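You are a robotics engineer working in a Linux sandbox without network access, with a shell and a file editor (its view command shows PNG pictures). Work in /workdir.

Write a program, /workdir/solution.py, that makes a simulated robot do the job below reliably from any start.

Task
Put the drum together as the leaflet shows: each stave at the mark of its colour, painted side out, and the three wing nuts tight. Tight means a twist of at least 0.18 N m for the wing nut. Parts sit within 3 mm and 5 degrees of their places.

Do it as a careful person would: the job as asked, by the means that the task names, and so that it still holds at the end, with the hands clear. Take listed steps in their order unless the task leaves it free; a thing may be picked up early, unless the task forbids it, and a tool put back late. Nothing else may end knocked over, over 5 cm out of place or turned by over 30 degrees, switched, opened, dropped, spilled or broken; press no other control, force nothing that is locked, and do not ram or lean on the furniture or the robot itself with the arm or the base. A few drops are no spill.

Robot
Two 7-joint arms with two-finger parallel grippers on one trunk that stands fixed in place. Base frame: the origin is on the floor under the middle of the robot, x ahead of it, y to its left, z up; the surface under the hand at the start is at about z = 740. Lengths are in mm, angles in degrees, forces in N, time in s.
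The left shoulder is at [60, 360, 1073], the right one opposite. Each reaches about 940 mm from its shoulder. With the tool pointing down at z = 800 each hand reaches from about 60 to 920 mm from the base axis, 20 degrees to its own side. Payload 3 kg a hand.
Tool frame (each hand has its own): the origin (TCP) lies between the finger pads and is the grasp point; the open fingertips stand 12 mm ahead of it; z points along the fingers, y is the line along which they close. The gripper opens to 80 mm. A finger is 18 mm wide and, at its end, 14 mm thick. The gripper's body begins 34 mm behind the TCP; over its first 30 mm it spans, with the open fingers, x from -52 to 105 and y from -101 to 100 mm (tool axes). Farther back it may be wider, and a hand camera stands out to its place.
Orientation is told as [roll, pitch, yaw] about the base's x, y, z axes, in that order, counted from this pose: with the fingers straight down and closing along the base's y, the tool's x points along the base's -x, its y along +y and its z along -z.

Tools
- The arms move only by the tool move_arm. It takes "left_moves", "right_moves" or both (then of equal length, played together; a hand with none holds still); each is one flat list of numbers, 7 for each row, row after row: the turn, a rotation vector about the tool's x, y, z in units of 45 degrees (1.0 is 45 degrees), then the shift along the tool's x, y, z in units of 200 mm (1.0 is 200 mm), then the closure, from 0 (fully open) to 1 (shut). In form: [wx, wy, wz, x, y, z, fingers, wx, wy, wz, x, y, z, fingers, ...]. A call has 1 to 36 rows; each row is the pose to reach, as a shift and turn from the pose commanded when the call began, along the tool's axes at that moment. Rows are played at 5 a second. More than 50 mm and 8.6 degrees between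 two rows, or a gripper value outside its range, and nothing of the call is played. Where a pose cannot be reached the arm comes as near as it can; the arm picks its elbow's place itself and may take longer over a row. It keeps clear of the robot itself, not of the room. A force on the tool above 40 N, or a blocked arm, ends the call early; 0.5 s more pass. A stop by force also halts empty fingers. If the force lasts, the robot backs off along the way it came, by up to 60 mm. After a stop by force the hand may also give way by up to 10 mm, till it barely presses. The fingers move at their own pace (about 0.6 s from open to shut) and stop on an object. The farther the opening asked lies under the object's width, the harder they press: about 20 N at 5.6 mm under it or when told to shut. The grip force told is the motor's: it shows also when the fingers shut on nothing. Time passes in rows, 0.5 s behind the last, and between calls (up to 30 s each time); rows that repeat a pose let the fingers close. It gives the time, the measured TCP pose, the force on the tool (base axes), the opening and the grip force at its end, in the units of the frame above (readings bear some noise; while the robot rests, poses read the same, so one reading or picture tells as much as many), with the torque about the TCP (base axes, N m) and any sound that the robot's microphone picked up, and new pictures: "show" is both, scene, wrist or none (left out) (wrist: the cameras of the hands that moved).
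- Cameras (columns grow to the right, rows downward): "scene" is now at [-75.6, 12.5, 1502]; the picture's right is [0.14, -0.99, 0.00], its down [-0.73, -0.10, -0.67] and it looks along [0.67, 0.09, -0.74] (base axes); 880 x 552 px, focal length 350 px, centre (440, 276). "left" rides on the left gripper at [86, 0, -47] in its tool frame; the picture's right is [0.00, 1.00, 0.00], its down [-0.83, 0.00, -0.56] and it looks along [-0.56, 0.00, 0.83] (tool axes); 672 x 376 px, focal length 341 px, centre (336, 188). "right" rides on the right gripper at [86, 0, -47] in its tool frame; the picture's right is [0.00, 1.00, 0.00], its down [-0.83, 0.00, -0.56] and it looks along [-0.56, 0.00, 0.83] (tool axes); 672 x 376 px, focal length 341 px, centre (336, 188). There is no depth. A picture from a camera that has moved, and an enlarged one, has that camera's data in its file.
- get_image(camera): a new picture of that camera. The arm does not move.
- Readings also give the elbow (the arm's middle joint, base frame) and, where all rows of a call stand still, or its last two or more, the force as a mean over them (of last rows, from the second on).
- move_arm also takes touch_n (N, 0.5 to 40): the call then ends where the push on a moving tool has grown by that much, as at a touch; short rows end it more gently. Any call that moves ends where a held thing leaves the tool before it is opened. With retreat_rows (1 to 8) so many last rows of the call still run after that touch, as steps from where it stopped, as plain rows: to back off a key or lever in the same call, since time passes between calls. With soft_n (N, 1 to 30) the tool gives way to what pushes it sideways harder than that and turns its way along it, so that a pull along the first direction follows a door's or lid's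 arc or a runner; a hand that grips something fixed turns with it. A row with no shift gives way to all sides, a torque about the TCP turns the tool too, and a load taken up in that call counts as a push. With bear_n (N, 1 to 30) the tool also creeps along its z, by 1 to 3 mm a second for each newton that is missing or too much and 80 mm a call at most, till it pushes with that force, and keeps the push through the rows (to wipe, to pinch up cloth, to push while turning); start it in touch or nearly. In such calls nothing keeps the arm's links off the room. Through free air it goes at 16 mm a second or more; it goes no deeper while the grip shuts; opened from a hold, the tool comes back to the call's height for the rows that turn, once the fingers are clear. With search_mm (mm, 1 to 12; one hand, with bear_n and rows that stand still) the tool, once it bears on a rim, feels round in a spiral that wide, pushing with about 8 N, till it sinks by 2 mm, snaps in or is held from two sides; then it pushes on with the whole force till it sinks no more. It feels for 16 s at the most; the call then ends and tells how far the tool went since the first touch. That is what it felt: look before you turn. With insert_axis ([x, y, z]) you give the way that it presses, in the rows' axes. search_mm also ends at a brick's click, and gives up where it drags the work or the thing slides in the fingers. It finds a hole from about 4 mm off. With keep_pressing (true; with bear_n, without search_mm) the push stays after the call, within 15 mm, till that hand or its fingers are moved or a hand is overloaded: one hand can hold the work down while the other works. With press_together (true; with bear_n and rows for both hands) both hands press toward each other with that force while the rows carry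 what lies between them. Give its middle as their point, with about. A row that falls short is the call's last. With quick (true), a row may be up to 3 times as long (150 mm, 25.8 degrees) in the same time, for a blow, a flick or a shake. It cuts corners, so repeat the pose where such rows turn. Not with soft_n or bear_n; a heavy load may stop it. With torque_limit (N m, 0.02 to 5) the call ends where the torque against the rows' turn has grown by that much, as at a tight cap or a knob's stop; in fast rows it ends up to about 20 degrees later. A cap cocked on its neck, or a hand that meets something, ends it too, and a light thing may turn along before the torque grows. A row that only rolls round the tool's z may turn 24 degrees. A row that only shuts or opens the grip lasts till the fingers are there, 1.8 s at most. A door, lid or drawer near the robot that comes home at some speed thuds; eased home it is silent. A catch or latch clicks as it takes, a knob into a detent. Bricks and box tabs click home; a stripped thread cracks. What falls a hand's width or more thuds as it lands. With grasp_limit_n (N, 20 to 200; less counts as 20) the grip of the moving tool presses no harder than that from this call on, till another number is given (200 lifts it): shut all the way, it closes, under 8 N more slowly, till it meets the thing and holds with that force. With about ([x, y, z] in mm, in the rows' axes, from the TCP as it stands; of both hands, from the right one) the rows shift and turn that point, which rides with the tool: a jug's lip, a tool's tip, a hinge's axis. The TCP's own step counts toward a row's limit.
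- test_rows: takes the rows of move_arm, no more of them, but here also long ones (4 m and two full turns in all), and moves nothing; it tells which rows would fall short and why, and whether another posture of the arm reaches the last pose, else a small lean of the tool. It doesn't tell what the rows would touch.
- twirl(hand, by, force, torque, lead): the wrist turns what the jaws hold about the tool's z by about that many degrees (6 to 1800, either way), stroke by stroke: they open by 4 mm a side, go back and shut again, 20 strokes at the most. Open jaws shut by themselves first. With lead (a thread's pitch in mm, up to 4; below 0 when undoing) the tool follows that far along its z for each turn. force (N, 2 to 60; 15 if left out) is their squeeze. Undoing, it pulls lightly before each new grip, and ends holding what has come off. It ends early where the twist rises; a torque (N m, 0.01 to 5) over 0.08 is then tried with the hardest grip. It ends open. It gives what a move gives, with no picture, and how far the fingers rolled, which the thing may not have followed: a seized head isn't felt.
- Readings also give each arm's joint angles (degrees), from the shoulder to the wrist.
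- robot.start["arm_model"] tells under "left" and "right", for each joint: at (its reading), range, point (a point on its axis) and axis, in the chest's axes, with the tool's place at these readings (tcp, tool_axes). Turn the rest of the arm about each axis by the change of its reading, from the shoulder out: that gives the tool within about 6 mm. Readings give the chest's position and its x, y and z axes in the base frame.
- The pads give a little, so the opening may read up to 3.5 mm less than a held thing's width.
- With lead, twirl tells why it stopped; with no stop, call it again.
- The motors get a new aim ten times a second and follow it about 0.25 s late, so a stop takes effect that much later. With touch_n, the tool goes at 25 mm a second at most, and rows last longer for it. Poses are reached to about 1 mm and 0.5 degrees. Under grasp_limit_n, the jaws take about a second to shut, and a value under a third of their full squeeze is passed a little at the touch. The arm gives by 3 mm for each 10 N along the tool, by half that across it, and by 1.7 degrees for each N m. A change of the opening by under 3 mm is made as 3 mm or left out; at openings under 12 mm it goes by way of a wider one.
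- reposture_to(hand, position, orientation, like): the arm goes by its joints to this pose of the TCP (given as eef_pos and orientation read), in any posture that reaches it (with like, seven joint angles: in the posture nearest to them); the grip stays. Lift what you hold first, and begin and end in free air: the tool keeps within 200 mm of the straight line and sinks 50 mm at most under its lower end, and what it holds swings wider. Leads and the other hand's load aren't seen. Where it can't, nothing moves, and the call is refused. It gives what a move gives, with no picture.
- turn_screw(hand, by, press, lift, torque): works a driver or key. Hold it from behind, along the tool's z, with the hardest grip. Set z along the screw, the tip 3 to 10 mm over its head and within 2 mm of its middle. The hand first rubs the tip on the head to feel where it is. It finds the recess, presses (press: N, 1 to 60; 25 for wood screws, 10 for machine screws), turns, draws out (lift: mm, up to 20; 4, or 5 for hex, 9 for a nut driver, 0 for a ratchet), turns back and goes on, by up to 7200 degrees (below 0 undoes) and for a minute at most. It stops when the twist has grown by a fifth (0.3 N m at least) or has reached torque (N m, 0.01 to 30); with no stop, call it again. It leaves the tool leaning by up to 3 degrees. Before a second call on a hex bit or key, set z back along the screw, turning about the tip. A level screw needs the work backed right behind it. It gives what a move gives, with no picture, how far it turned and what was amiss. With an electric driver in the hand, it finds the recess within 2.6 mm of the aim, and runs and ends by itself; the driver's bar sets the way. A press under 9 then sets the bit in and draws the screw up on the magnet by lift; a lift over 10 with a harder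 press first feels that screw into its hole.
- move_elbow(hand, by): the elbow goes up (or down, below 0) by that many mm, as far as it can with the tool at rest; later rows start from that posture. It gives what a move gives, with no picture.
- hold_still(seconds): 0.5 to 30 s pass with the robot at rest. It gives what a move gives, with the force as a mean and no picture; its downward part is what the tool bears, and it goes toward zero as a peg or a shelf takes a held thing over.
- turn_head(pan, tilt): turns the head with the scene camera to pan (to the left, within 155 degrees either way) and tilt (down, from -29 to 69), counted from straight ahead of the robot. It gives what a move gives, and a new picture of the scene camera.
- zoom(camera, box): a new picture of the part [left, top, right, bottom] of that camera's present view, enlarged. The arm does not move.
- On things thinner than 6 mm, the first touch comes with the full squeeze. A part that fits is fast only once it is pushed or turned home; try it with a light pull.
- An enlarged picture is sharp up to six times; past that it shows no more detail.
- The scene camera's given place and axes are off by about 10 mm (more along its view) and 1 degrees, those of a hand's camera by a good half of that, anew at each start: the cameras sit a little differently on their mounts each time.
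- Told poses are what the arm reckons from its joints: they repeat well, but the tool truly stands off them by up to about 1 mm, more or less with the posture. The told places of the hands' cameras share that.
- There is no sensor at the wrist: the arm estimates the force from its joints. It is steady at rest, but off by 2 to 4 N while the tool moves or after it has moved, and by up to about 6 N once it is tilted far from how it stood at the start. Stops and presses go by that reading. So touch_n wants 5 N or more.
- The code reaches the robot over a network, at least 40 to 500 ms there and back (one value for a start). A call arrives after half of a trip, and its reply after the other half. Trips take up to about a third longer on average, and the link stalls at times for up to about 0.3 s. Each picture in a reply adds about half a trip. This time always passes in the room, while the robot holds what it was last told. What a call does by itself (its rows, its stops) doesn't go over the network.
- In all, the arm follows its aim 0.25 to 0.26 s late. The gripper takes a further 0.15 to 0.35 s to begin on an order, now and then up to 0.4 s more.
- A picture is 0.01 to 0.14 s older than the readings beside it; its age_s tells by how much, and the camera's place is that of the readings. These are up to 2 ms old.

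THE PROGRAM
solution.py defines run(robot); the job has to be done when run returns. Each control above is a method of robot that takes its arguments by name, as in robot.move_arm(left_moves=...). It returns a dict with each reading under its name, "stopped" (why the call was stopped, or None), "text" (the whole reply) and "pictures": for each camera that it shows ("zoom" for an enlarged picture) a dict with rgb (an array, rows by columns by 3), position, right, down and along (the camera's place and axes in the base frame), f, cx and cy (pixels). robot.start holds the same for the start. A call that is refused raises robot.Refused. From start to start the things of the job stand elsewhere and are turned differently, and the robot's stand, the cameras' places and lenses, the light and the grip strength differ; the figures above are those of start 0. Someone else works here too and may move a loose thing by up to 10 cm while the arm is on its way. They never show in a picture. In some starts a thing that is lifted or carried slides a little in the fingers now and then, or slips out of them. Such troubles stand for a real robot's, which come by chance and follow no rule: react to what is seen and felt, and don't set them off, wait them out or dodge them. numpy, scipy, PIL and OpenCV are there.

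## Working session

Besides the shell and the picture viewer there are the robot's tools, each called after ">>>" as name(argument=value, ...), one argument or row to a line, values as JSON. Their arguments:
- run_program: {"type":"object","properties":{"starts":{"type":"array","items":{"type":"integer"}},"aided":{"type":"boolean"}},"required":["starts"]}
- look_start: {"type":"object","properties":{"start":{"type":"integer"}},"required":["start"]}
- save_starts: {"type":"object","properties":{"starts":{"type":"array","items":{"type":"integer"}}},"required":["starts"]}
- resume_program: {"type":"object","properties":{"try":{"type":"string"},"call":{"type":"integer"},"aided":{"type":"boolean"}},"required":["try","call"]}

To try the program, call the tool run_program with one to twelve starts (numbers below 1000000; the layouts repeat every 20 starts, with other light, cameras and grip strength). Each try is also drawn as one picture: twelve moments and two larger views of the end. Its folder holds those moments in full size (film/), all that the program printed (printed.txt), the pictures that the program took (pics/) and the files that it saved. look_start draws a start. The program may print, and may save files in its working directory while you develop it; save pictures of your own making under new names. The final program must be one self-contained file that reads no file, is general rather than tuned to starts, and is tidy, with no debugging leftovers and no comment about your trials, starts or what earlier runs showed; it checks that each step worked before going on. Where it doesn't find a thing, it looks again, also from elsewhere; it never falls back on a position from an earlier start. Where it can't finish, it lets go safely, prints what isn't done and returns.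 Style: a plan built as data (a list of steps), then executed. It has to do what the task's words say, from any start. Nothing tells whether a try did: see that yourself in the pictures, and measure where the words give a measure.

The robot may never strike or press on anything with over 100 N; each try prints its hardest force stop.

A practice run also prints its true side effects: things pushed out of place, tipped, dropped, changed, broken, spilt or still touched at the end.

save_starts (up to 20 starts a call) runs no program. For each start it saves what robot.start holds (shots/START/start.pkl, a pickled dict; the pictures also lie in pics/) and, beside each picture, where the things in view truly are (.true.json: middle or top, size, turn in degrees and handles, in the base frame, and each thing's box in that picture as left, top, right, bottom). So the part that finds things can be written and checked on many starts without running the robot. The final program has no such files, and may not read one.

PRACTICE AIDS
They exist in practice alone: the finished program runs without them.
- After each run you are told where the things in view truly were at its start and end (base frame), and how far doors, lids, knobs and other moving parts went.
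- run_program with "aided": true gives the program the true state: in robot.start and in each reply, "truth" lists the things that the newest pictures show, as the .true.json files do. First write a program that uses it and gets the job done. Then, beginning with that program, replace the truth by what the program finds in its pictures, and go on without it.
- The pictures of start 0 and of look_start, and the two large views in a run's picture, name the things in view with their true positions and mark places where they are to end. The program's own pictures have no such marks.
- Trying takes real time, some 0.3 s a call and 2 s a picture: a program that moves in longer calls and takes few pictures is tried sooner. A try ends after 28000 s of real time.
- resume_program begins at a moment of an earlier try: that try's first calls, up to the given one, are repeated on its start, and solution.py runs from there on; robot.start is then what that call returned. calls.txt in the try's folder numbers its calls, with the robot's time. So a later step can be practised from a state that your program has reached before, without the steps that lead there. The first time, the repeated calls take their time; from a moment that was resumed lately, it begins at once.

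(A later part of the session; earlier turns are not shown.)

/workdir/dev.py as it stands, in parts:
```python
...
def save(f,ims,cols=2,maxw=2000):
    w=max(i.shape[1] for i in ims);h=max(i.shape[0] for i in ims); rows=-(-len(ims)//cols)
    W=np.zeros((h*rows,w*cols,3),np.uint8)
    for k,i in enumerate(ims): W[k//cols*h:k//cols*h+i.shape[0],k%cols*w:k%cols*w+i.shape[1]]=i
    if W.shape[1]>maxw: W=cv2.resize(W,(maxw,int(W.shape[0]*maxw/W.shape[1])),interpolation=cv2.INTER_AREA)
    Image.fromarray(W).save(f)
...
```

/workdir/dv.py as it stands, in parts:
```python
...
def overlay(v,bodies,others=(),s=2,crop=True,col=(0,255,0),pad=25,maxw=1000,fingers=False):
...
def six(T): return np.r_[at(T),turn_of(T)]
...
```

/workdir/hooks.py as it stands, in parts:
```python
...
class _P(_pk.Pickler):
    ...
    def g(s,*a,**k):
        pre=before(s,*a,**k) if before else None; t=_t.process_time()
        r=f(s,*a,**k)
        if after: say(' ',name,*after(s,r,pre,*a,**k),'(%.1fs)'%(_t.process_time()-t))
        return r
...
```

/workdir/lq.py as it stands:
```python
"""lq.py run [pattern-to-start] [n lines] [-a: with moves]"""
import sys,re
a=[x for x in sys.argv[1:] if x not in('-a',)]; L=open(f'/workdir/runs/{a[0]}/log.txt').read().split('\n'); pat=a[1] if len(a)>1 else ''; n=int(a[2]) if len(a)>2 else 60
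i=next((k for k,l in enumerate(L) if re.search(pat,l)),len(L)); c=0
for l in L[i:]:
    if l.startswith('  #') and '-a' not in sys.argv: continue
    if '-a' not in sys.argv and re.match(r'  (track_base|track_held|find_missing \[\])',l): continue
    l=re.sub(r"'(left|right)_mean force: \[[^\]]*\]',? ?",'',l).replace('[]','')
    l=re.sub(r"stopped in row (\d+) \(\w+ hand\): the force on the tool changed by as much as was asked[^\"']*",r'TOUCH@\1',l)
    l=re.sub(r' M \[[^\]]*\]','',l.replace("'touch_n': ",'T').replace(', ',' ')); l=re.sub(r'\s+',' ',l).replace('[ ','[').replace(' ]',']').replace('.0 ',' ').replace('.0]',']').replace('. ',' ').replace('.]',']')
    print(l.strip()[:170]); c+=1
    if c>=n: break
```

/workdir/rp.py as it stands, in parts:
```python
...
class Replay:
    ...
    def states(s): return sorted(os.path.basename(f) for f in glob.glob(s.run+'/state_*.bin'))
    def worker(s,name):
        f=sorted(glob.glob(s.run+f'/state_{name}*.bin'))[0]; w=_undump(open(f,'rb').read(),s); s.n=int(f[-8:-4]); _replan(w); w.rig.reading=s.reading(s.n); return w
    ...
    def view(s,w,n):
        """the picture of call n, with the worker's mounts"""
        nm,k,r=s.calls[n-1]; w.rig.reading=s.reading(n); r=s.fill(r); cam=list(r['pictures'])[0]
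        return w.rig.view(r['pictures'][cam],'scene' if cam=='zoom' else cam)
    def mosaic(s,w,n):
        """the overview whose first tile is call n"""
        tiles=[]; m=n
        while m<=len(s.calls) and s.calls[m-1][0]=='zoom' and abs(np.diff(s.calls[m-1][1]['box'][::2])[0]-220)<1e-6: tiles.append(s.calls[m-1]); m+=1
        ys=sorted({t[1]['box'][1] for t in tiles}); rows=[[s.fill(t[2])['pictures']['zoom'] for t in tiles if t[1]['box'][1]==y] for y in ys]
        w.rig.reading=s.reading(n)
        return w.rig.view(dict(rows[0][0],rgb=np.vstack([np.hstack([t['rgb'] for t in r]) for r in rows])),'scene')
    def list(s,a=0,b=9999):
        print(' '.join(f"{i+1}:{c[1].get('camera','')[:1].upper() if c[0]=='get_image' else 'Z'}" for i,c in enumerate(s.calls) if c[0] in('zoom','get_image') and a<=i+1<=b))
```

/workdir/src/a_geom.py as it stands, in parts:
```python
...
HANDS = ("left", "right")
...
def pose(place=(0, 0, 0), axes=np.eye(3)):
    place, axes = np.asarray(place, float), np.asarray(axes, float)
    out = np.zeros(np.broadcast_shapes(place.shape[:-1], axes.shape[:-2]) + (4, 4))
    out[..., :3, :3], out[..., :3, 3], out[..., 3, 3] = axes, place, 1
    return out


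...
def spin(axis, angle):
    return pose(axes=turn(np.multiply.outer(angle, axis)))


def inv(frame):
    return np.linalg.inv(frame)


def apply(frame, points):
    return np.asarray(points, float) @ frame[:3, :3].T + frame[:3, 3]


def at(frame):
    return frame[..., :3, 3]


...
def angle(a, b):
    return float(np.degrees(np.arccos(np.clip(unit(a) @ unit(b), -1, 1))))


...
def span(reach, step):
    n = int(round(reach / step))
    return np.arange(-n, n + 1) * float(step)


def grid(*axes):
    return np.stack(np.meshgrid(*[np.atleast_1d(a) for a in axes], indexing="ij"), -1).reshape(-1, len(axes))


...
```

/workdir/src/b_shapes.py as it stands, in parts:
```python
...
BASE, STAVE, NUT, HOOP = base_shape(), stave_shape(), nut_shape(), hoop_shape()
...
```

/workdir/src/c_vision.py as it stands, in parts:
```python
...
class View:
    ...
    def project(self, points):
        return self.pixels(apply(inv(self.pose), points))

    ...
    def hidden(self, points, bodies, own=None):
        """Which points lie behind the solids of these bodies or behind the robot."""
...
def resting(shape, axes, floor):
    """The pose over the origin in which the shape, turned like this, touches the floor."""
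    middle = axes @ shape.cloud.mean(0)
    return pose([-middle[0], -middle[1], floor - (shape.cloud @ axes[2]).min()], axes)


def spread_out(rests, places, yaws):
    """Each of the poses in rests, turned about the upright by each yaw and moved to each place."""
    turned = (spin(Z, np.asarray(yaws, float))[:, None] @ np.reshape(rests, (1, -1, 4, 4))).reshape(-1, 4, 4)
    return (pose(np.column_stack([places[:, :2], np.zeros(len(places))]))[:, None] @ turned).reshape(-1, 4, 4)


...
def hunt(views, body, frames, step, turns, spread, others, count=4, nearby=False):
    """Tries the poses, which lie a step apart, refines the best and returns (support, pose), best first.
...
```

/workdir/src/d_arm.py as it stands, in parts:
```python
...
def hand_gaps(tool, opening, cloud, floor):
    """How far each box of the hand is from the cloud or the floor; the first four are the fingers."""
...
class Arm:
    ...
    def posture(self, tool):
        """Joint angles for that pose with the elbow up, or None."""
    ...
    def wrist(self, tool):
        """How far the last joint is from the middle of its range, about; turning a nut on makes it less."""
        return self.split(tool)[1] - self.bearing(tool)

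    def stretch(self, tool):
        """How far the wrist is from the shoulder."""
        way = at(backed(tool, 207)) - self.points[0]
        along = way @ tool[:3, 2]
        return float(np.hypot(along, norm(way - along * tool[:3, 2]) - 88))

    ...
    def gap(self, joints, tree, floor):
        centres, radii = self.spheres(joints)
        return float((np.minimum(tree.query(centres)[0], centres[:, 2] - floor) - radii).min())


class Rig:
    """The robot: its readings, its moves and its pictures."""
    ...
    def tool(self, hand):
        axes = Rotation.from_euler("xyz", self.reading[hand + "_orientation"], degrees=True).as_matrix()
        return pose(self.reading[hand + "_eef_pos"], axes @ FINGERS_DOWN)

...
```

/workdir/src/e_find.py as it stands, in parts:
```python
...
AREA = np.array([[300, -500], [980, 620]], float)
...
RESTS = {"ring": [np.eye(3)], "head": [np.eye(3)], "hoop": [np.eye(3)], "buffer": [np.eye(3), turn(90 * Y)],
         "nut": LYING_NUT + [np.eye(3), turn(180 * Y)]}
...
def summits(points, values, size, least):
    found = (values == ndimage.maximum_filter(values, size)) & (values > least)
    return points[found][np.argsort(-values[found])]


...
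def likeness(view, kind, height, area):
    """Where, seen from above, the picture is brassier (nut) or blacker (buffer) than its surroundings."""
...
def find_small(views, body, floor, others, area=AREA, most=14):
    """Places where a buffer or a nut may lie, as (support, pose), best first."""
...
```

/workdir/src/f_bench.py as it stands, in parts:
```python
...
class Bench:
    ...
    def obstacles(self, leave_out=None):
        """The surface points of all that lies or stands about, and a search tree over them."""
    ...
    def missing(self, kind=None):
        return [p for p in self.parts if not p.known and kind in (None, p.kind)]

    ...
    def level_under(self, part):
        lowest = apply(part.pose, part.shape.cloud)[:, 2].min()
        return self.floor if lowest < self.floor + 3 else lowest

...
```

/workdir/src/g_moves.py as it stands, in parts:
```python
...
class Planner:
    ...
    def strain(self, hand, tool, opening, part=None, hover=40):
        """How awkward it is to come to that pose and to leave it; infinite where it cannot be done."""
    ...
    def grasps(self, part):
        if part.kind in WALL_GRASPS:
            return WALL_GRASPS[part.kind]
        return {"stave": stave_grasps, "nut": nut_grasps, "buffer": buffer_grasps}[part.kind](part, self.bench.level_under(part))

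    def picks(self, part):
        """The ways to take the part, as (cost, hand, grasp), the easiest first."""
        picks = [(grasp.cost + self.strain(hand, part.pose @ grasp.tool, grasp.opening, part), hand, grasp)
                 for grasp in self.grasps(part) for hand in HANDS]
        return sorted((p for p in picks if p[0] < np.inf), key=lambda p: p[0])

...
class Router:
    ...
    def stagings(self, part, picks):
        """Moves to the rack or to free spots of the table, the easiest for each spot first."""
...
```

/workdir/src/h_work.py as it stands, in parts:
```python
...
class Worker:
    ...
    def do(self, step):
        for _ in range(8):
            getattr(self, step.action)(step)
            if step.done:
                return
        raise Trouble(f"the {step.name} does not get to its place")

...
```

```bash
cd /workdir && grep -A32 '== step 16 nut call 604' runs/039_start28/log.txt | tail -1 >/dev/null; grep 'track_held\|first_move' runs/039_start28/log.txt | sed -n '/nut \[798/,$p' | head -9 | sed -E 's/\s+/ /g' | cut -c1-150; python lq.py 039_start28 '# 62[0-9] ' 8 -a;  cat > t27.py <<'E'
from rp import *
import builtins
R=Replay('039_start28'); w=R.worker('16_0604')
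_say=say
def say(*a): pass
f=Rig.settle
def settle(s,hand,goal,points,**k):
    print('held',six(inv(s.held[hand].pose)@spin(Y,180)),'goal',at(goal),'base z',w.bench.base.pose[2,3]); return f(s,hand,goal,points,**k)
Rig.settle=settle
try: w.do(w.plan[16])
except Exception as e: print(e)
E
python t27.py
```

```text
# 621 l 23 t 1046.8 [460.2 94.6 796.9] [0 0 -62.2] F [-0.6 0.6 -0.4] w 54 0.1
spot nut 0.76 at [458.74 98.96 739.78] moved [-1.26 3.96 0.31] [-0.25 0.17 0.11] (0.1s)
# 623 l 2 t 1048.2 [458.8 99 784.8] [0 0 -61.6] F [-0.9 0.5 -0.4] w 54 0.1
# 624 l 7 {T7.0} t 1050.2 [458.8 98.5 758.3] [-0.1 0 -61.7] F [-1.1 0.9 -0.5] w 54 0.1
# 625 l 2 t 1051.7 [458.8 98.9 758.3] [-0.1 0 -62.1] F [-0.7 1.3 -0.6] w 38.9 43.9
# 626 l 5 {T10} t 1053.3 [458.4 98.7 782.2] [-0.1 0 -62.1] F [-1.4 1.2 -1.2] w 38.9 43.7
# 627 l 23 t 1058.7 [584.9 92 984.8] [-0.3 0.1 44.4] F [-1.4 1.1 -1.8] w 38.9 43.8
track_base [634.31 4.51 739.6 -0 0.02 -0.6] sup [0.68 0.56] scene off [0.13 0.21 0.4 0.01 0.01 -0.09] (0.2s)
== step 16 nut call 604 t 998.2
  first_move nut [ 798. -313.  748.   81.   60.  -82.] 2.17 right grasp [  -7.   -0.   17.   98.    0. -151.] ('stage', [458.0, 98.0, 743.0, 14.0, 23.0, -61.0])  (2.7s)
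  spot nut 0.66 at [ 797.82 -311.15  748.06] moved [-0.63  2.15  0.06] [0.35 0.   1.13] (0.2s)
  track_held 0.78 [0.69] moved [-0.03 -0.39 -0.36  0.44  0.56 -0.18] (0.2s)
  first_move nut [460.  95. 739.   0.  -0. -62.] 0.68 left grasp [ 0.  0. 19. -0.  0.  0.] seat  (0.6s)
  spot nut 0.76 at [458.74  98.96 739.78] moved [-1.26  3.96  0.31] [-0.25  0.17  0.11] (0.2s)
  track_base [634.31   4.51 739.6   -0.     0.02  -0.6 ] sup [0.68, 0.56] scene off [ 0.13  0.21  0.4   0.01  0.01 -0.09] (0.5s)
  track_held 0.77 [0.82, 0.57] moved [ 1.34 -0.72 -0.76  0.05  0.   -0.35] (0.8s)
  track_base [634.08   4.89 739.65  -0.03  -0.    -0.59] sup [0.67, 0.55] scene off [ 0.05  0.58  0.12  0.01 -0.   -0.02] (0.4s)
  track_held 0.76 [0.81, 0.56] moved [ 0.03  0.02 -0.24  0.1  -0.11  0.03] (0.7s)
held [ 1.46  0.68 17.52  0.04  0.1  -0.55] goal [586.01  92.74 960.13] base z 739.6545850456325
  track_base [633.25   6.61 739.56  -0.02  -0.02  -0.81] sup [0.67, 0.56] scene off [-0.16  0.48  0.16  0.01 -0.    0.  ] (0.4s)
  track_held 0.75 [0.81, 0.55] moved [ 0.18  0.01  0.61  0.02 -0.45  0.2 ] (0.8s)
held [ 1.64  0.67 18.13  0.07  0.55 -0.34] goal [585.61  94.74 960.64] base z 739.5576452853556
  track_base [633.35   6.77 739.7   -0.01   0.01  -0.98] sup [0.67, 0.55] scene off [-0.04  0.57  0.29  0.01  0.01 -0.07] (0.5s)
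  track_held 0.77 [0.83, 0.56] moved [-0.19  0.07  0.16 -0.1   3.23 -0.42] (0.7s)
held [ 1.45  0.6  18.28 -0.04 -2.67 -0.76] goal [586.64  95.45 960.97] base z 739.7009807814105
  track_base [633.49   6.92 739.73  -0.01   0.02  -1.12] sup [0.68, 0.55] scene off [ 0.14  0.53  0.34  0.01  0.01 -0.08] (0.4s)
  track_held 0.77 [0.81, 0.57] moved [ 0.17  0.01  0.11 -0.16  3.67 -0.17] (0.7s)
held [ 1.6   0.59 18.41 -0.22 -6.34 -0.94] goal [585.84  94.57 961.13] base z 739.7262105494756
  track_base [633.61   9.35 740.04  -0.     0.01  -4.29] sup [0.68, 0.69] scene off [-0.28  0.64  0.06  0.03  0.01  0.17] (1.5s)
  spot nut 0.75 at [590.81  98.26 931.36] moved [-4.83 -1.77  0.27] [-0.1   0.03  3.43] (0.2s)
!! TROUBLE the nut does not sit right
the nut does not sit right
```

```bash
cd /workdir && cat > t28.py <<'E'
from rp import *
R=Replay('039_start22'); w=R.worker('17_0664'); b=w.bench; p=w.planner; r=w.router; R.list(632,664)
nut=[x for x in b.parts if x.kind=='nut' and not x.placed][0]
print(six(nut.pose),nut.pose[:3,:3],b.level_under(nut),b.floor, apply(nut.pose,NUT.cloud)[:,2].min())
P=p.picks(nut); print(len(p.grasps(nut)),[(round(c,1),h[0],g.opening,round(angle((nut.pose@g.tool)[:3,2],-Z))) for c,h,g in P])
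print([ (round(m.cost,1),at(m.goal).round(),m.goal[2,2].round(2)) for m in itertools.islice(r.stagings(nut,P),6)])
ims=[overlay(R.view(w,n),[nut],b.bodies,maxw=450,pad=40) for n in (650,659,661)]
H=max(i.shape[0] for i in ims); Image.fromarray(np.hstack([np.pad(i,((0,H-i.shape[0]),(0,0),(0,0))) for i in ims])).save('v/a.png')
E
python t28.py; python lq.py 039_start22 'step 17' 24 -a | cut -c1-130
```

```text
632:Z 635:R 642:R 650:L 652:Z 653:Z 654:Z 655:Z 656:Z 657:Z 658:Z 659:Z 660:Z 662:L 664:L
[ 456.77 -118.71  752.75  -49.25  108.84   30.13] [[-0.3  -0.75  0.59]
 [-0.34  0.66  0.67]
 [-0.89 -0.   -0.46]] 739.8270635136762 739.8270635136762 740.1059507932141
20 [(0.1, 'r', 54.0, 0), (0.2, 'r', 54.0, 9), (0.3, 'l', 54.0, 0), (0.3, 'l', 54.0, 9), (0.9, 'r', 54.0, 9), (0.9, 'l', 54.0, 9), (1.0, 'l', 54.0, 0), (1.2, 'l', 42, 0), (1.2, 'r', 42, 0), (1.3, 'r', 42, 9), (1.3, 'l', 42, 9), (1.3, 'r', 54.0, 0), (1.4, 'r', 42, 24), (1.6, 'r', 42, 0), (1.6, 'l', 54.0, 9), (1.7, 'r', 42, 9), (1.7, 'l', 42, 0), (1.7, 'l', 42, 9), (1.7, 'r', 42, 9), (1.8, 'l', 42, 9), (1.9, 'r', 54.0, 9), (2.0, 'r', 42, 9), (2.2, 'l', 42, 9), (2.3, 'r', 42, 45)]
[(4.3, array([ 455., -121.,  752.]), -0.46), (4.3, array([ 466., -120.,  752.]), -0.46), (4.3, array([ 452., -116.,  752.]), -0.46), (4.5, array([ 461., -123.,  752.]), -0.46), (4.3, array([466., 120., 752.]), -0.46), (4.4, array([468., 126., 752.]), -0.46)]
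== step 17 nut call 632 t 1130.8
first_move nut [815 -357 748 31 86 -31] 4.62 right grasp [-6 -0 20 0 -99 0] ('stage' [454 -122 748 -39 83 39]) (12.4s)
# 633 l 19 t 1148.9 [378.7 599.2 1101.9] [0.4 0 0.1] F [0.9 -2.1 -0.7] w 54.3 0
# 634 r 23 t 1154.1 [825.7 -366.9 791.2] [-0.1 -8.9 -39.7] F [0.4 -1.5 0.8] w 54.3 0
spot nut 0.7 at [814.1 -358.87 748.04] moved [-0.83 -1.39 -0.27] [0.18 -0.34 0.18] (0.1s)
# 636 r 2 t 1155.4 [826.2 -369 780.2] [-0.1 -8.9 -39.7] F [0 -0.6 0.6] w 54.3 0
# 637 r 7 {T7.0} t 1157.4 [829 -371 754] [0.1 -9.2 -39.4] F [-0.5 -0.7 0.9] w 54.3 0
# 638 r 4 {T5} t 1158.5 [829.5 -370.7 753.7] [0.1 -9.2 -39.4] F [-0.8 -0.8 1.2] w 54.3 0 ["TOUCH@2's line as far along as the tool
# 639 r 2 t 1160.6 [829.4 -370.8 753.7] [0.1 -9.2 -39.4] F [-0.9 -1 0.9] w 39.2 21.9
# 640 r 5 {T10} t 1162.2 [829.3 -370.8 777.1] [0.1 -9.2 -39.4] F [0.1 -0.9 -0.7] w 39.2 21.6
# 641 r 26 t 1168.8 [466.7 -107.9 779.7] [-0.1 -8.9 50.6] F [-0.9 0.5 0.3] w 39.2 21.3
track_held 0.88 [0.79] moved [0.19 -0.19 -0.32 -0.48 0.17 -0.47] (0.2s)
# 643 r 5 {T7.0} t 1170.7 [467 -106.8 761.3] [-0.8 -9.6 50.2] F [-1.1 0.2 0.9] w 39.2 21.9
# 644 r 11 {T5} t 1173.5 [466.2 -106.8 754] [-0.5 -9.3 49.8] F [-0.7 -0.3 1.4] w 39.2 21.6 ["TOUCH@11's line as far along as the t
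# 645 r 2 t 1174.5 [466.4 -106.9 754.8] [-0.6 -9.3 49.8] F [-0.8 -0.4 0.4] w 39.2 21.6
# 646 r 2 t 1175.8 [466.4 -106.9 754.8] [-0.6 -9.3 49.8] F [-0.9 -0.4 0.5] w 54 0.2
# 647 r 5 t 1177.4 [462 -110.9 792.5] [-0.6 -9.3 49.8] F [0.2 -0.1 0.2] w 54 0
first_move nut [454 -122 748 -39 83 39] 3.94 left grasp [-6 -0 15 117 0 -137] ('stage' [463 128 744 29 14 -127]) (4.4s)
# 648 r 23 t 1187.1 [380.1 -599 1101.2] [-0.3 0.1 0.1] F [-0.2 0.6 2.1] w 54 0
# 649 l 28 t 1193.6 [467.4 -105.7 791] [-0.1 -9.1 -129.8] F [1.7 -2.5 -0.2] w 54.3 0
spot nut 0.29 at [457.62 -117.96 748.45] moved [3.39 3.98 0.05] [-1.43 0.5 -0.98] (0.1s)
!! TROUBLE the nut cannot be taken where it is
== survey call 650 t 1193.6
# 651 l 28 t 1230.2 [377.5 599.6 1100.4] [-0.1 -0.2 0.1] F [1.4 -1.9 -0.6] w 54.3 0Traceback (most recent call last):
  File "/workdir/t28.py", line 7, in <module>
    ims=[overlay(R.view(w,n),[nut],b.bodies,maxw=450,pad=40) for n in (650,659,661)]
                 ~~~~~~^^^^^
  File "/workdir/rp.py", line 44, in view
    nm,k,r=s.calls[n-1]; w.rig.reading=s.reading(n); r=s.fill(r); cam=list(r['pictures'])[0]
                                                                      ~~~~~~~~~~~~~~~~~~~^^^
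IndexError: list index out of range
```

View /workdir/v/a.png

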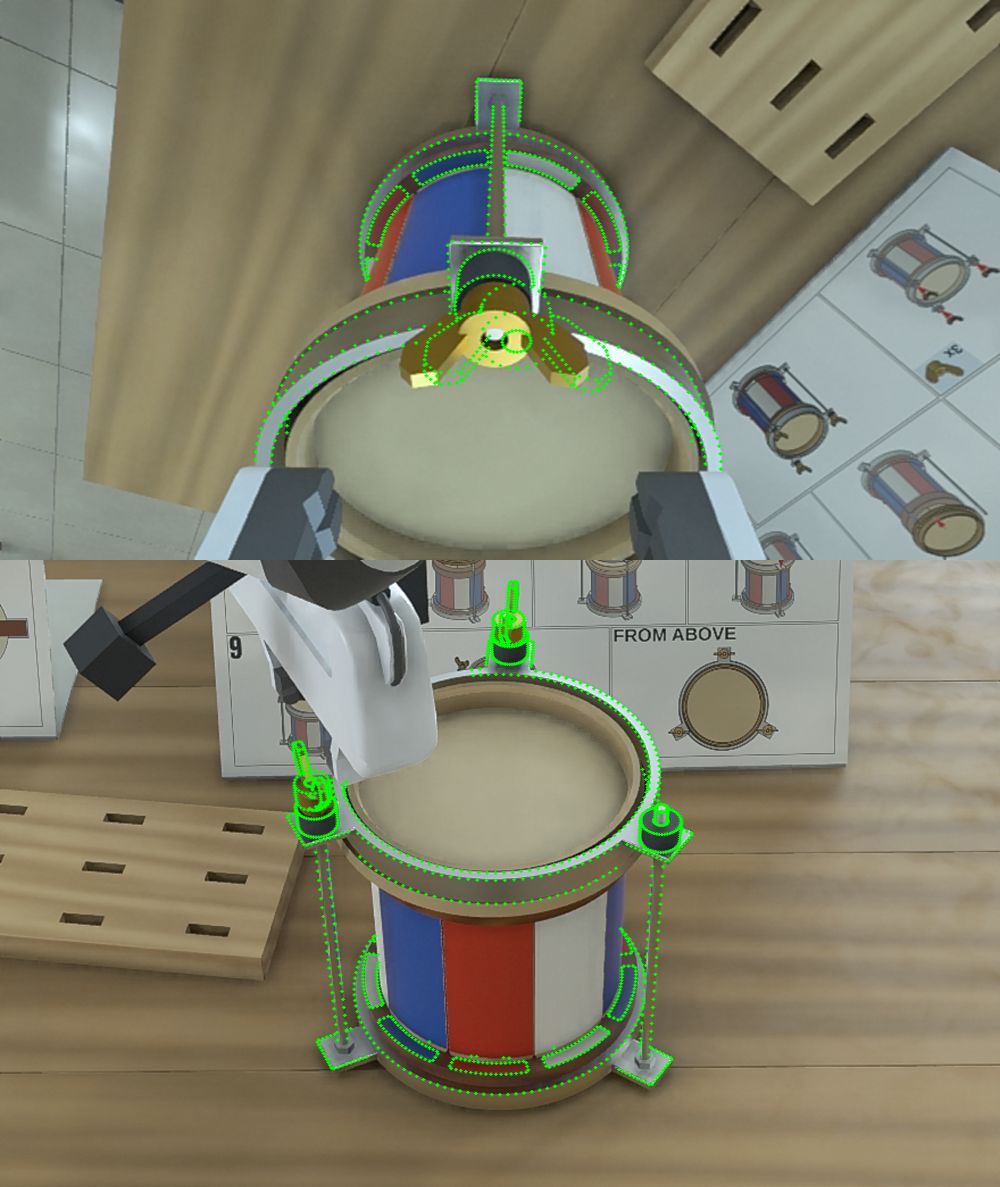

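```bash
cd /workdir && cat > t29.py <<'E'
from rp import *
def why(w,hand,tool,opening,part,hover=40):
    arm=w.rig.arms[hand]; b=w.bench
    cloud,tree=b.obstacles(part); gaps,low=hand_gaps(tool,opening,cloud,b.floor); j=arm.posture(tool)
    return f"{hand[0]} lean {angle(tool[:3,2],-Z):.0f} wr {arm.wrist(tool):.0f} str {arm.stretch(tool):.0f} fing {gaps[:4].min():.1f} body {gaps[4:].round()} low {low[4:].min():.0f} room {None if j is None else round(arm.gap(j,tree,b.floor))} => {w.planner.strain(hand,tool,opening,part,hover):.1f}"
if __name__=='__main__':
    R=Replay('039_start35'); w=R.worker('13_0321'); b=w.bench; p=w.planner; r=w.router
    for x in b.parts:
        if x.kind in('buffer','nut'): print(x.kind,six(x.pose),x.known,x.placed, x.known and not x.placed and len(p.picks(x)))
    R=Replay('039_start26'); print(R.states()); w=R.worker('02_'+R.states()[4][-8:-4]); b=w.bench; p=w.planner; r=w.router
    st=[x for x in b.parts if x.name=='red stave' and not x.placed][0]; print(six(st.pose),st.pose[:3,:3])
    for g in p.grasps(st)[14:]:
        for h in HANDS: print(at(g.tool).round(),g.tool[2,0].round(1),why(w,h,st.pose@g.tool,g.opening,st))
    R=Replay('039_start25'); w=R.worker('00'); n=[i+1 for i,c in enumerate(R.calls) if c[0]=='zoom'][0]; ov=R.mosaic(w,n)
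    u=ov.project([913,-276,748]).astype(int); print(u,ov.size); Image.fromarray(cv2.resize(ov.rgb[max(u[1]-150,0):u[1]+150,u[0]-250:u[0]+250],None,fx=1.6,fy=1.6)).save('v/a.png')
E
python t29.py
```

```text
buffer [965.11 -84.28 748.97 -57.08  69.1   64.04] True False 0
buffer [898.64 -71.71 748.85 -57.59  69.5   63.86] True False 0
buffer [729.64 105.49 918.52   0.    -0.03   0.04] True True False
nut [ 697.79 -239.89  739.51    0.1    -0.37   12.87] True False 16
nut [ 599.12 -247.81  747.97   -9.97   89.56    9.51] True False 23
nut [ 896.42 -181.21  748.02 -114.61   23.24  114.94] True False 0
['state_00_0029.bin', 'state_01_0051.bin', 'state_01_0073.bin', 'state_02_0104.bin', 'state_02_0115.bin', 'state_02_0126.bin', 'state_02_0138.bin', 'state_02_0149.bin', 'state_02_0161.bin', 'state_99_0058.bin', 'state_99_0104.bin', 'state_99_0115.bin', 'state_99_0126.bin', 'state_99_0138.bin', 'state_99_0149.bin']
[ 390.91    5.46  744.96  -34.71 -110.18  111.47] [[-0.85  0.06 -0.52]
 [ 0.52 -0.03 -0.85]
 [-0.06 -1.   -0.01]]
[1782  291] [2640 1104]
```

View /workdir/v/a.png

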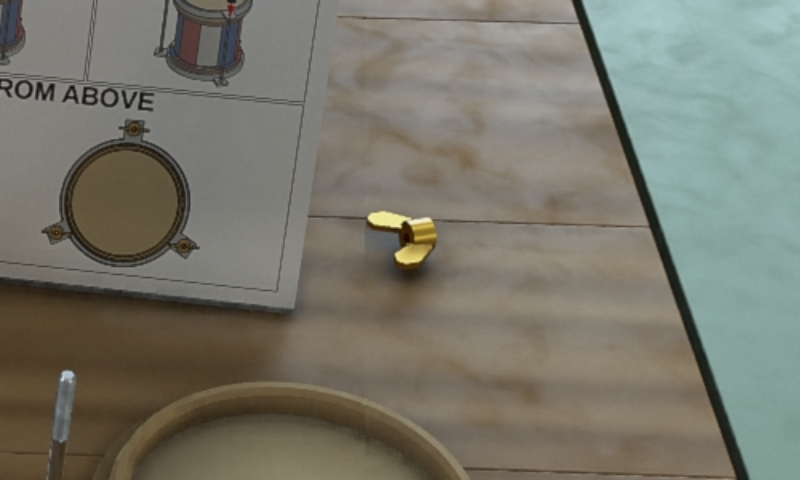

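```bash
cd /workdir && grep take_stock runs/039_start35/log.txt | cut -c100-700; python lq.py 039_start21 'step 2' 28 | grep -v '^spot [a-q,s-z]' | cut -c1-140| head -24; cat > t30.py <<'E'
from t29 import *
R=Replay('039_start21'); w=R.worker(R.states()[4][6:-4]); b=w.bench; p=w.planner; r=w.router; R.list(60,120)
st=[x for x in b.parts if x.name=='red stave' and not x.placed][0]; print(six(st.pose),st.pose[:3,:3],six(inv(b.rack.pose)@st.pose))
for g in p.grasps(st)[:4]: print(why(w,'left',st.pose@g.tool,g.opening,st))
n=[i+1 for i,c in enumerate(R.calls) if c[0]=='get_image' and i+1<=R.n][-4:]
ims=[overlay(R.view(w,k),[st],b.bodies,maxw=500,pad=70) for k in n[:2]]
H=max(i.shape[0] for i in ims); Image.fromarray(np.hstack([np.pad(i,((0,H-i.shape[0]),(0,0),(0,0))) for i in ims])).save('v/a.png')
E
python t30.py
```

```text
 'blue', 'red', 'white'] [('base', [630.0, 106.0, 740.0]), ('rack', [718.0, 376.0, 740.0]), ('leaflet', [892.0, 629.0, 740.0]), ('leaflet', [891.0, 144.0, 739.0]), ('ring', [535.0, -103.0, 739.0]), ('hoop', [529.0, 355.0, 740.0]), ('head', [722.0, -104.0, 740.0]), ('buffer', [965.0, -84.0, 749.0]), ('buffer', [899.0, -72.0, 749.0]), ('buffer', [423.0, -204.0, 740.0]), ('nut', [698.0, -240.0, 740.0]), ('nut', [599.0, -248.0, 748.0]), ('nut', [896.0, -181.0, 748.0])] (13.1s)
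== step 2 red stave call 92 t 178.6
first_move red stave [676 226 880 0 0 88] 2.02 left grasp [0 0 -4 -19 0 179] seat (0.1s)
spot red stave 0.71 at [676.16 226.02 880.1] moved [-0.08 -0.09 0.24] [-0.04 -0.18 -0.23] (0.1s)
!! TROUBLE the red stave slipped from the fingers
== survey call 99 t 191.9
track_rack [678.61 304.07 739.86 0.12 0.12 87.99] [678.61 304.07 739.86 0.12 0.12 87.99] (0.7s)
spot ring 0.71 at [477.99 -169.02 739.69] moved [-0.08 -0.01 0.05] [-0.02 0.06 0] (0.1s)
spot red stave 0 at [676.59 226.22 994.9] moved [0 0 0] [-0 -0 -0] (0.1s)
spot red stave 0 at [676.59 226.22 994.9] moved [0 0 0] [-0 -0 -0] (0.3s)
spot red stave 0.73 at [520.31 54.73 886.19] moved [-0.97 -0.2 0.03] [-0 -0.02 -0.6] (0.1s)
spot red stave 0.75 at [617.1 110.38 886.11] moved [0.34 0.86 -0.06] [-0.08 -0.07 0.05] (0.1s)
review ['red stave'] (2.0s)
identify stave [716.95 224.72 879.76 14.64 14.19 87.13] z [0.32 -0.01 0.95] y [-0.95 0.03 0.32] (0.0s)
find_missing [('red stave' [717 225 880 15 14 87])] (6.3s)
63:L 64:Z 73:L 75:L 81:L 82:Z 85:L 86:Z 92:L 94:L 101:Z 102:Z 103:Z 104:Z 106:L 108:L 110:L 112:L 114:Z 115:Z 116:Z 117:Z 119:L
[716.95 224.72 879.76  14.64  14.19  87.13] [[ 0.04 -0.95  0.32]
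 [ 1.    0.03 -0.01]
 [-0.    0.32  0.95]] [-77.97 -40.73 140.01  18.31   0.03  -0.04]
l lean 18 wr 144 str 651 fing 0.0 body [ 24.  51.  36.  60.  63. 100.] low 136 room 100 => inf
l lean 22 wr 145 str 659 fing 0.0 body [22. 50. 37. 55. 60. 98.] low 132 room 100 => inf
l lean 22 wr 142 str 644 fing 0.0 body [21. 53. 33. 63. 60. 97.] low 131 room 97 => inf
l lean 31 wr 146 str 666 fing 0.0 body [16. 47. 34. 39. 41. 83.] low 125 room 87 => inf
```

View /workdir/v/a.png

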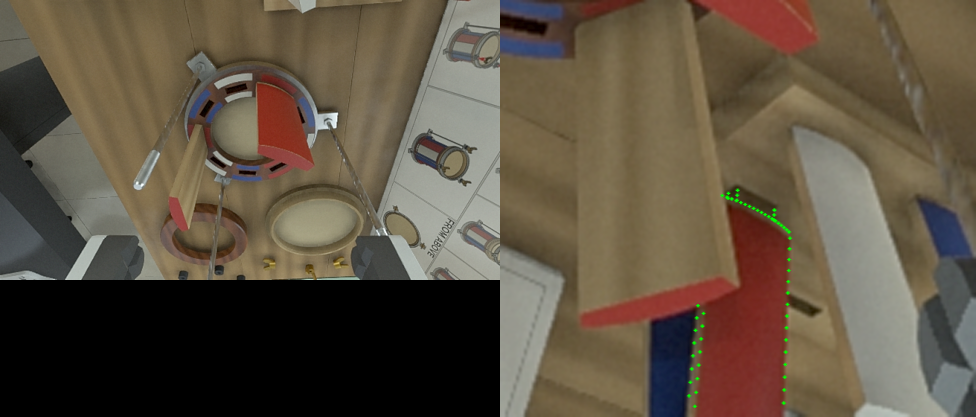

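```bash
cd /workdir && cat > t31.py <<'E'
from t29 import *
ims=[]
for run,kind in (('039_start25','nut'),('039_start35','buffer')):
    R=Replay(run); w=R.worker('00'); b=w.bench; n=[i+1 for i,c in enumerate(R.calls) if c[0]=='zoom'][0]; ov=R.mosaic(w,n)
    for x in b.parts:
        if x.kind==kind: x.known=False
    part=b.missing(kind)[0]
    points,like=likeness(ov,kind,b.floor+8,AREA); S=summits(points,like,17,0.2 if kind=='nut' else .35)
    print(S[:20,:2].round().tolist()); print(ov.hidden(S[:20]+8*Z,b.bodies)*1)
    F=find_small([ov],part,b.floor,b.bodies); print([(round(q,2),at(f).round().tolist()) for q,f in F])
    if kind=='nut':
        rests=[resting(NUT,a,b.floor) for a in RESTS['nut']]
        fr=spread_out(rests,np.array([913,-276])+grid(span(8,1.6),span(8,1.6)),np.arange(0,360,9))
        H=hunt([ov],part,fr,1.6,span(4,2),[2,2,1,4,4,4],b.bodies,4); print([(round(q,2),six(f).round().tolist()) for q,f in H]); part.pose=H[0][1]; part.known=True; ims.append(overlay(ov,[part],maxw=400))
    else:
        L=[x for x in b.furniture if x.kind=='leaflet']; print([six(x.pose) for x in L]); ims.append(overlay(ov,L[1:],maxw=700,pad=90))
H=max(i.shape[0] for i in ims); Image.fromarray(np.hstack([np.pad(i,((0,H-i.shape[0]),(0,0),(0,0))) for i in ims])).save('v/a.png')
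E
python t31.py
```

```text
[[932.0, 236.0], [816.0, 590.0], [824.0, 270.0], [848.0, 278.0], [992.0, 506.0], [764.0, 336.0], [875.0, 417.0], [976.0, 336.0], [786.0, 579.0], [678.0, 634.0], [762.0, 594.0], [460.0, 638.0], [970.0, 608.0], [628.0, -384.0], [784.0, 658.0], [600.0, 634.0], [894.0, 459.0], [672.0, -322.0], [917.0, -282.0], [809.0, 344.0]]
[1 0 1 1 1 1 1 1 0 0 0 0 1 0 0 0 0 0 0 1]
[(0.49, [636.0, -387.0, 749.0]), (0.48, [675.0, -313.0, 748.0]), (0.4, [918.0, -289.0, 748.0]), (0.27, [753.0, 611.0, 749.0]), (0.26, [449.0, -182.0, 749.0]), (0.16, [822.0, 598.0, 750.0]), (0.13, [795.0, 577.0, 740.0])]
[(0.4, [918.0, -289.0, 748.0, -83.0, 61.0, 80.0]), (0.4, [917.0, -289.0, 749.0, -83.0, 62.0, 80.0]), (0.39, [917.0, -289.0, 749.0, -82.0, 62.0, 80.0]), (0.24, [919.0, -293.0, 751.0, -89.0, 77.0, 68.0])]
[[578.0, 574.0], [532.0, -218.0], [422.0, -204.0], [516.0, 66.0], [533.0, -314.0], [923.0, 162.0], [978.0, 296.0], [652.0, -410.0], [944.0, 288.0], [976.0, 160.0], [982.0, 180.0], [1008.0, 296.0], [1019.0, 15.0], [912.0, 609.0], [874.0, -164.0], [983.0, 15.0], [977.0, 638.0], [918.0, 488.0], [1008.0, 195.0], [940.0, 189.0]]
[0 0 0 0 0 1 1 0 1 1 1 1 1 1 0 1 1 1 1 1]
[(0.81, [968.0, -73.0, 750.0]), (0.79, [901.0, -60.0, 750.0]), (0.79, [423.0, -204.0, 740.0]), (0.75, [533.0, -219.0, 740.0]), (0.73, [517.0, 66.0, 739.0]), (0.46, [664.0, -408.0, 750.0]), (0.41, [584.0, 580.0, 740.0]), (0.21, [598.0, -223.0, 750.0]), (0.18, [869.0, -162.0, 750.0]), (0.17, [534.0, -305.0, 750.0]), (0.09, [744.0, -495.0, 740.0]), (0.08, [871.0, -296.0, 750.0])]
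[array([891.82, 629.48, 739.81,   0.39,   0.05,   1.5 ]), array([890.62, 144.25, 739.25,   0.04,  -0.  , -10.35])]
```

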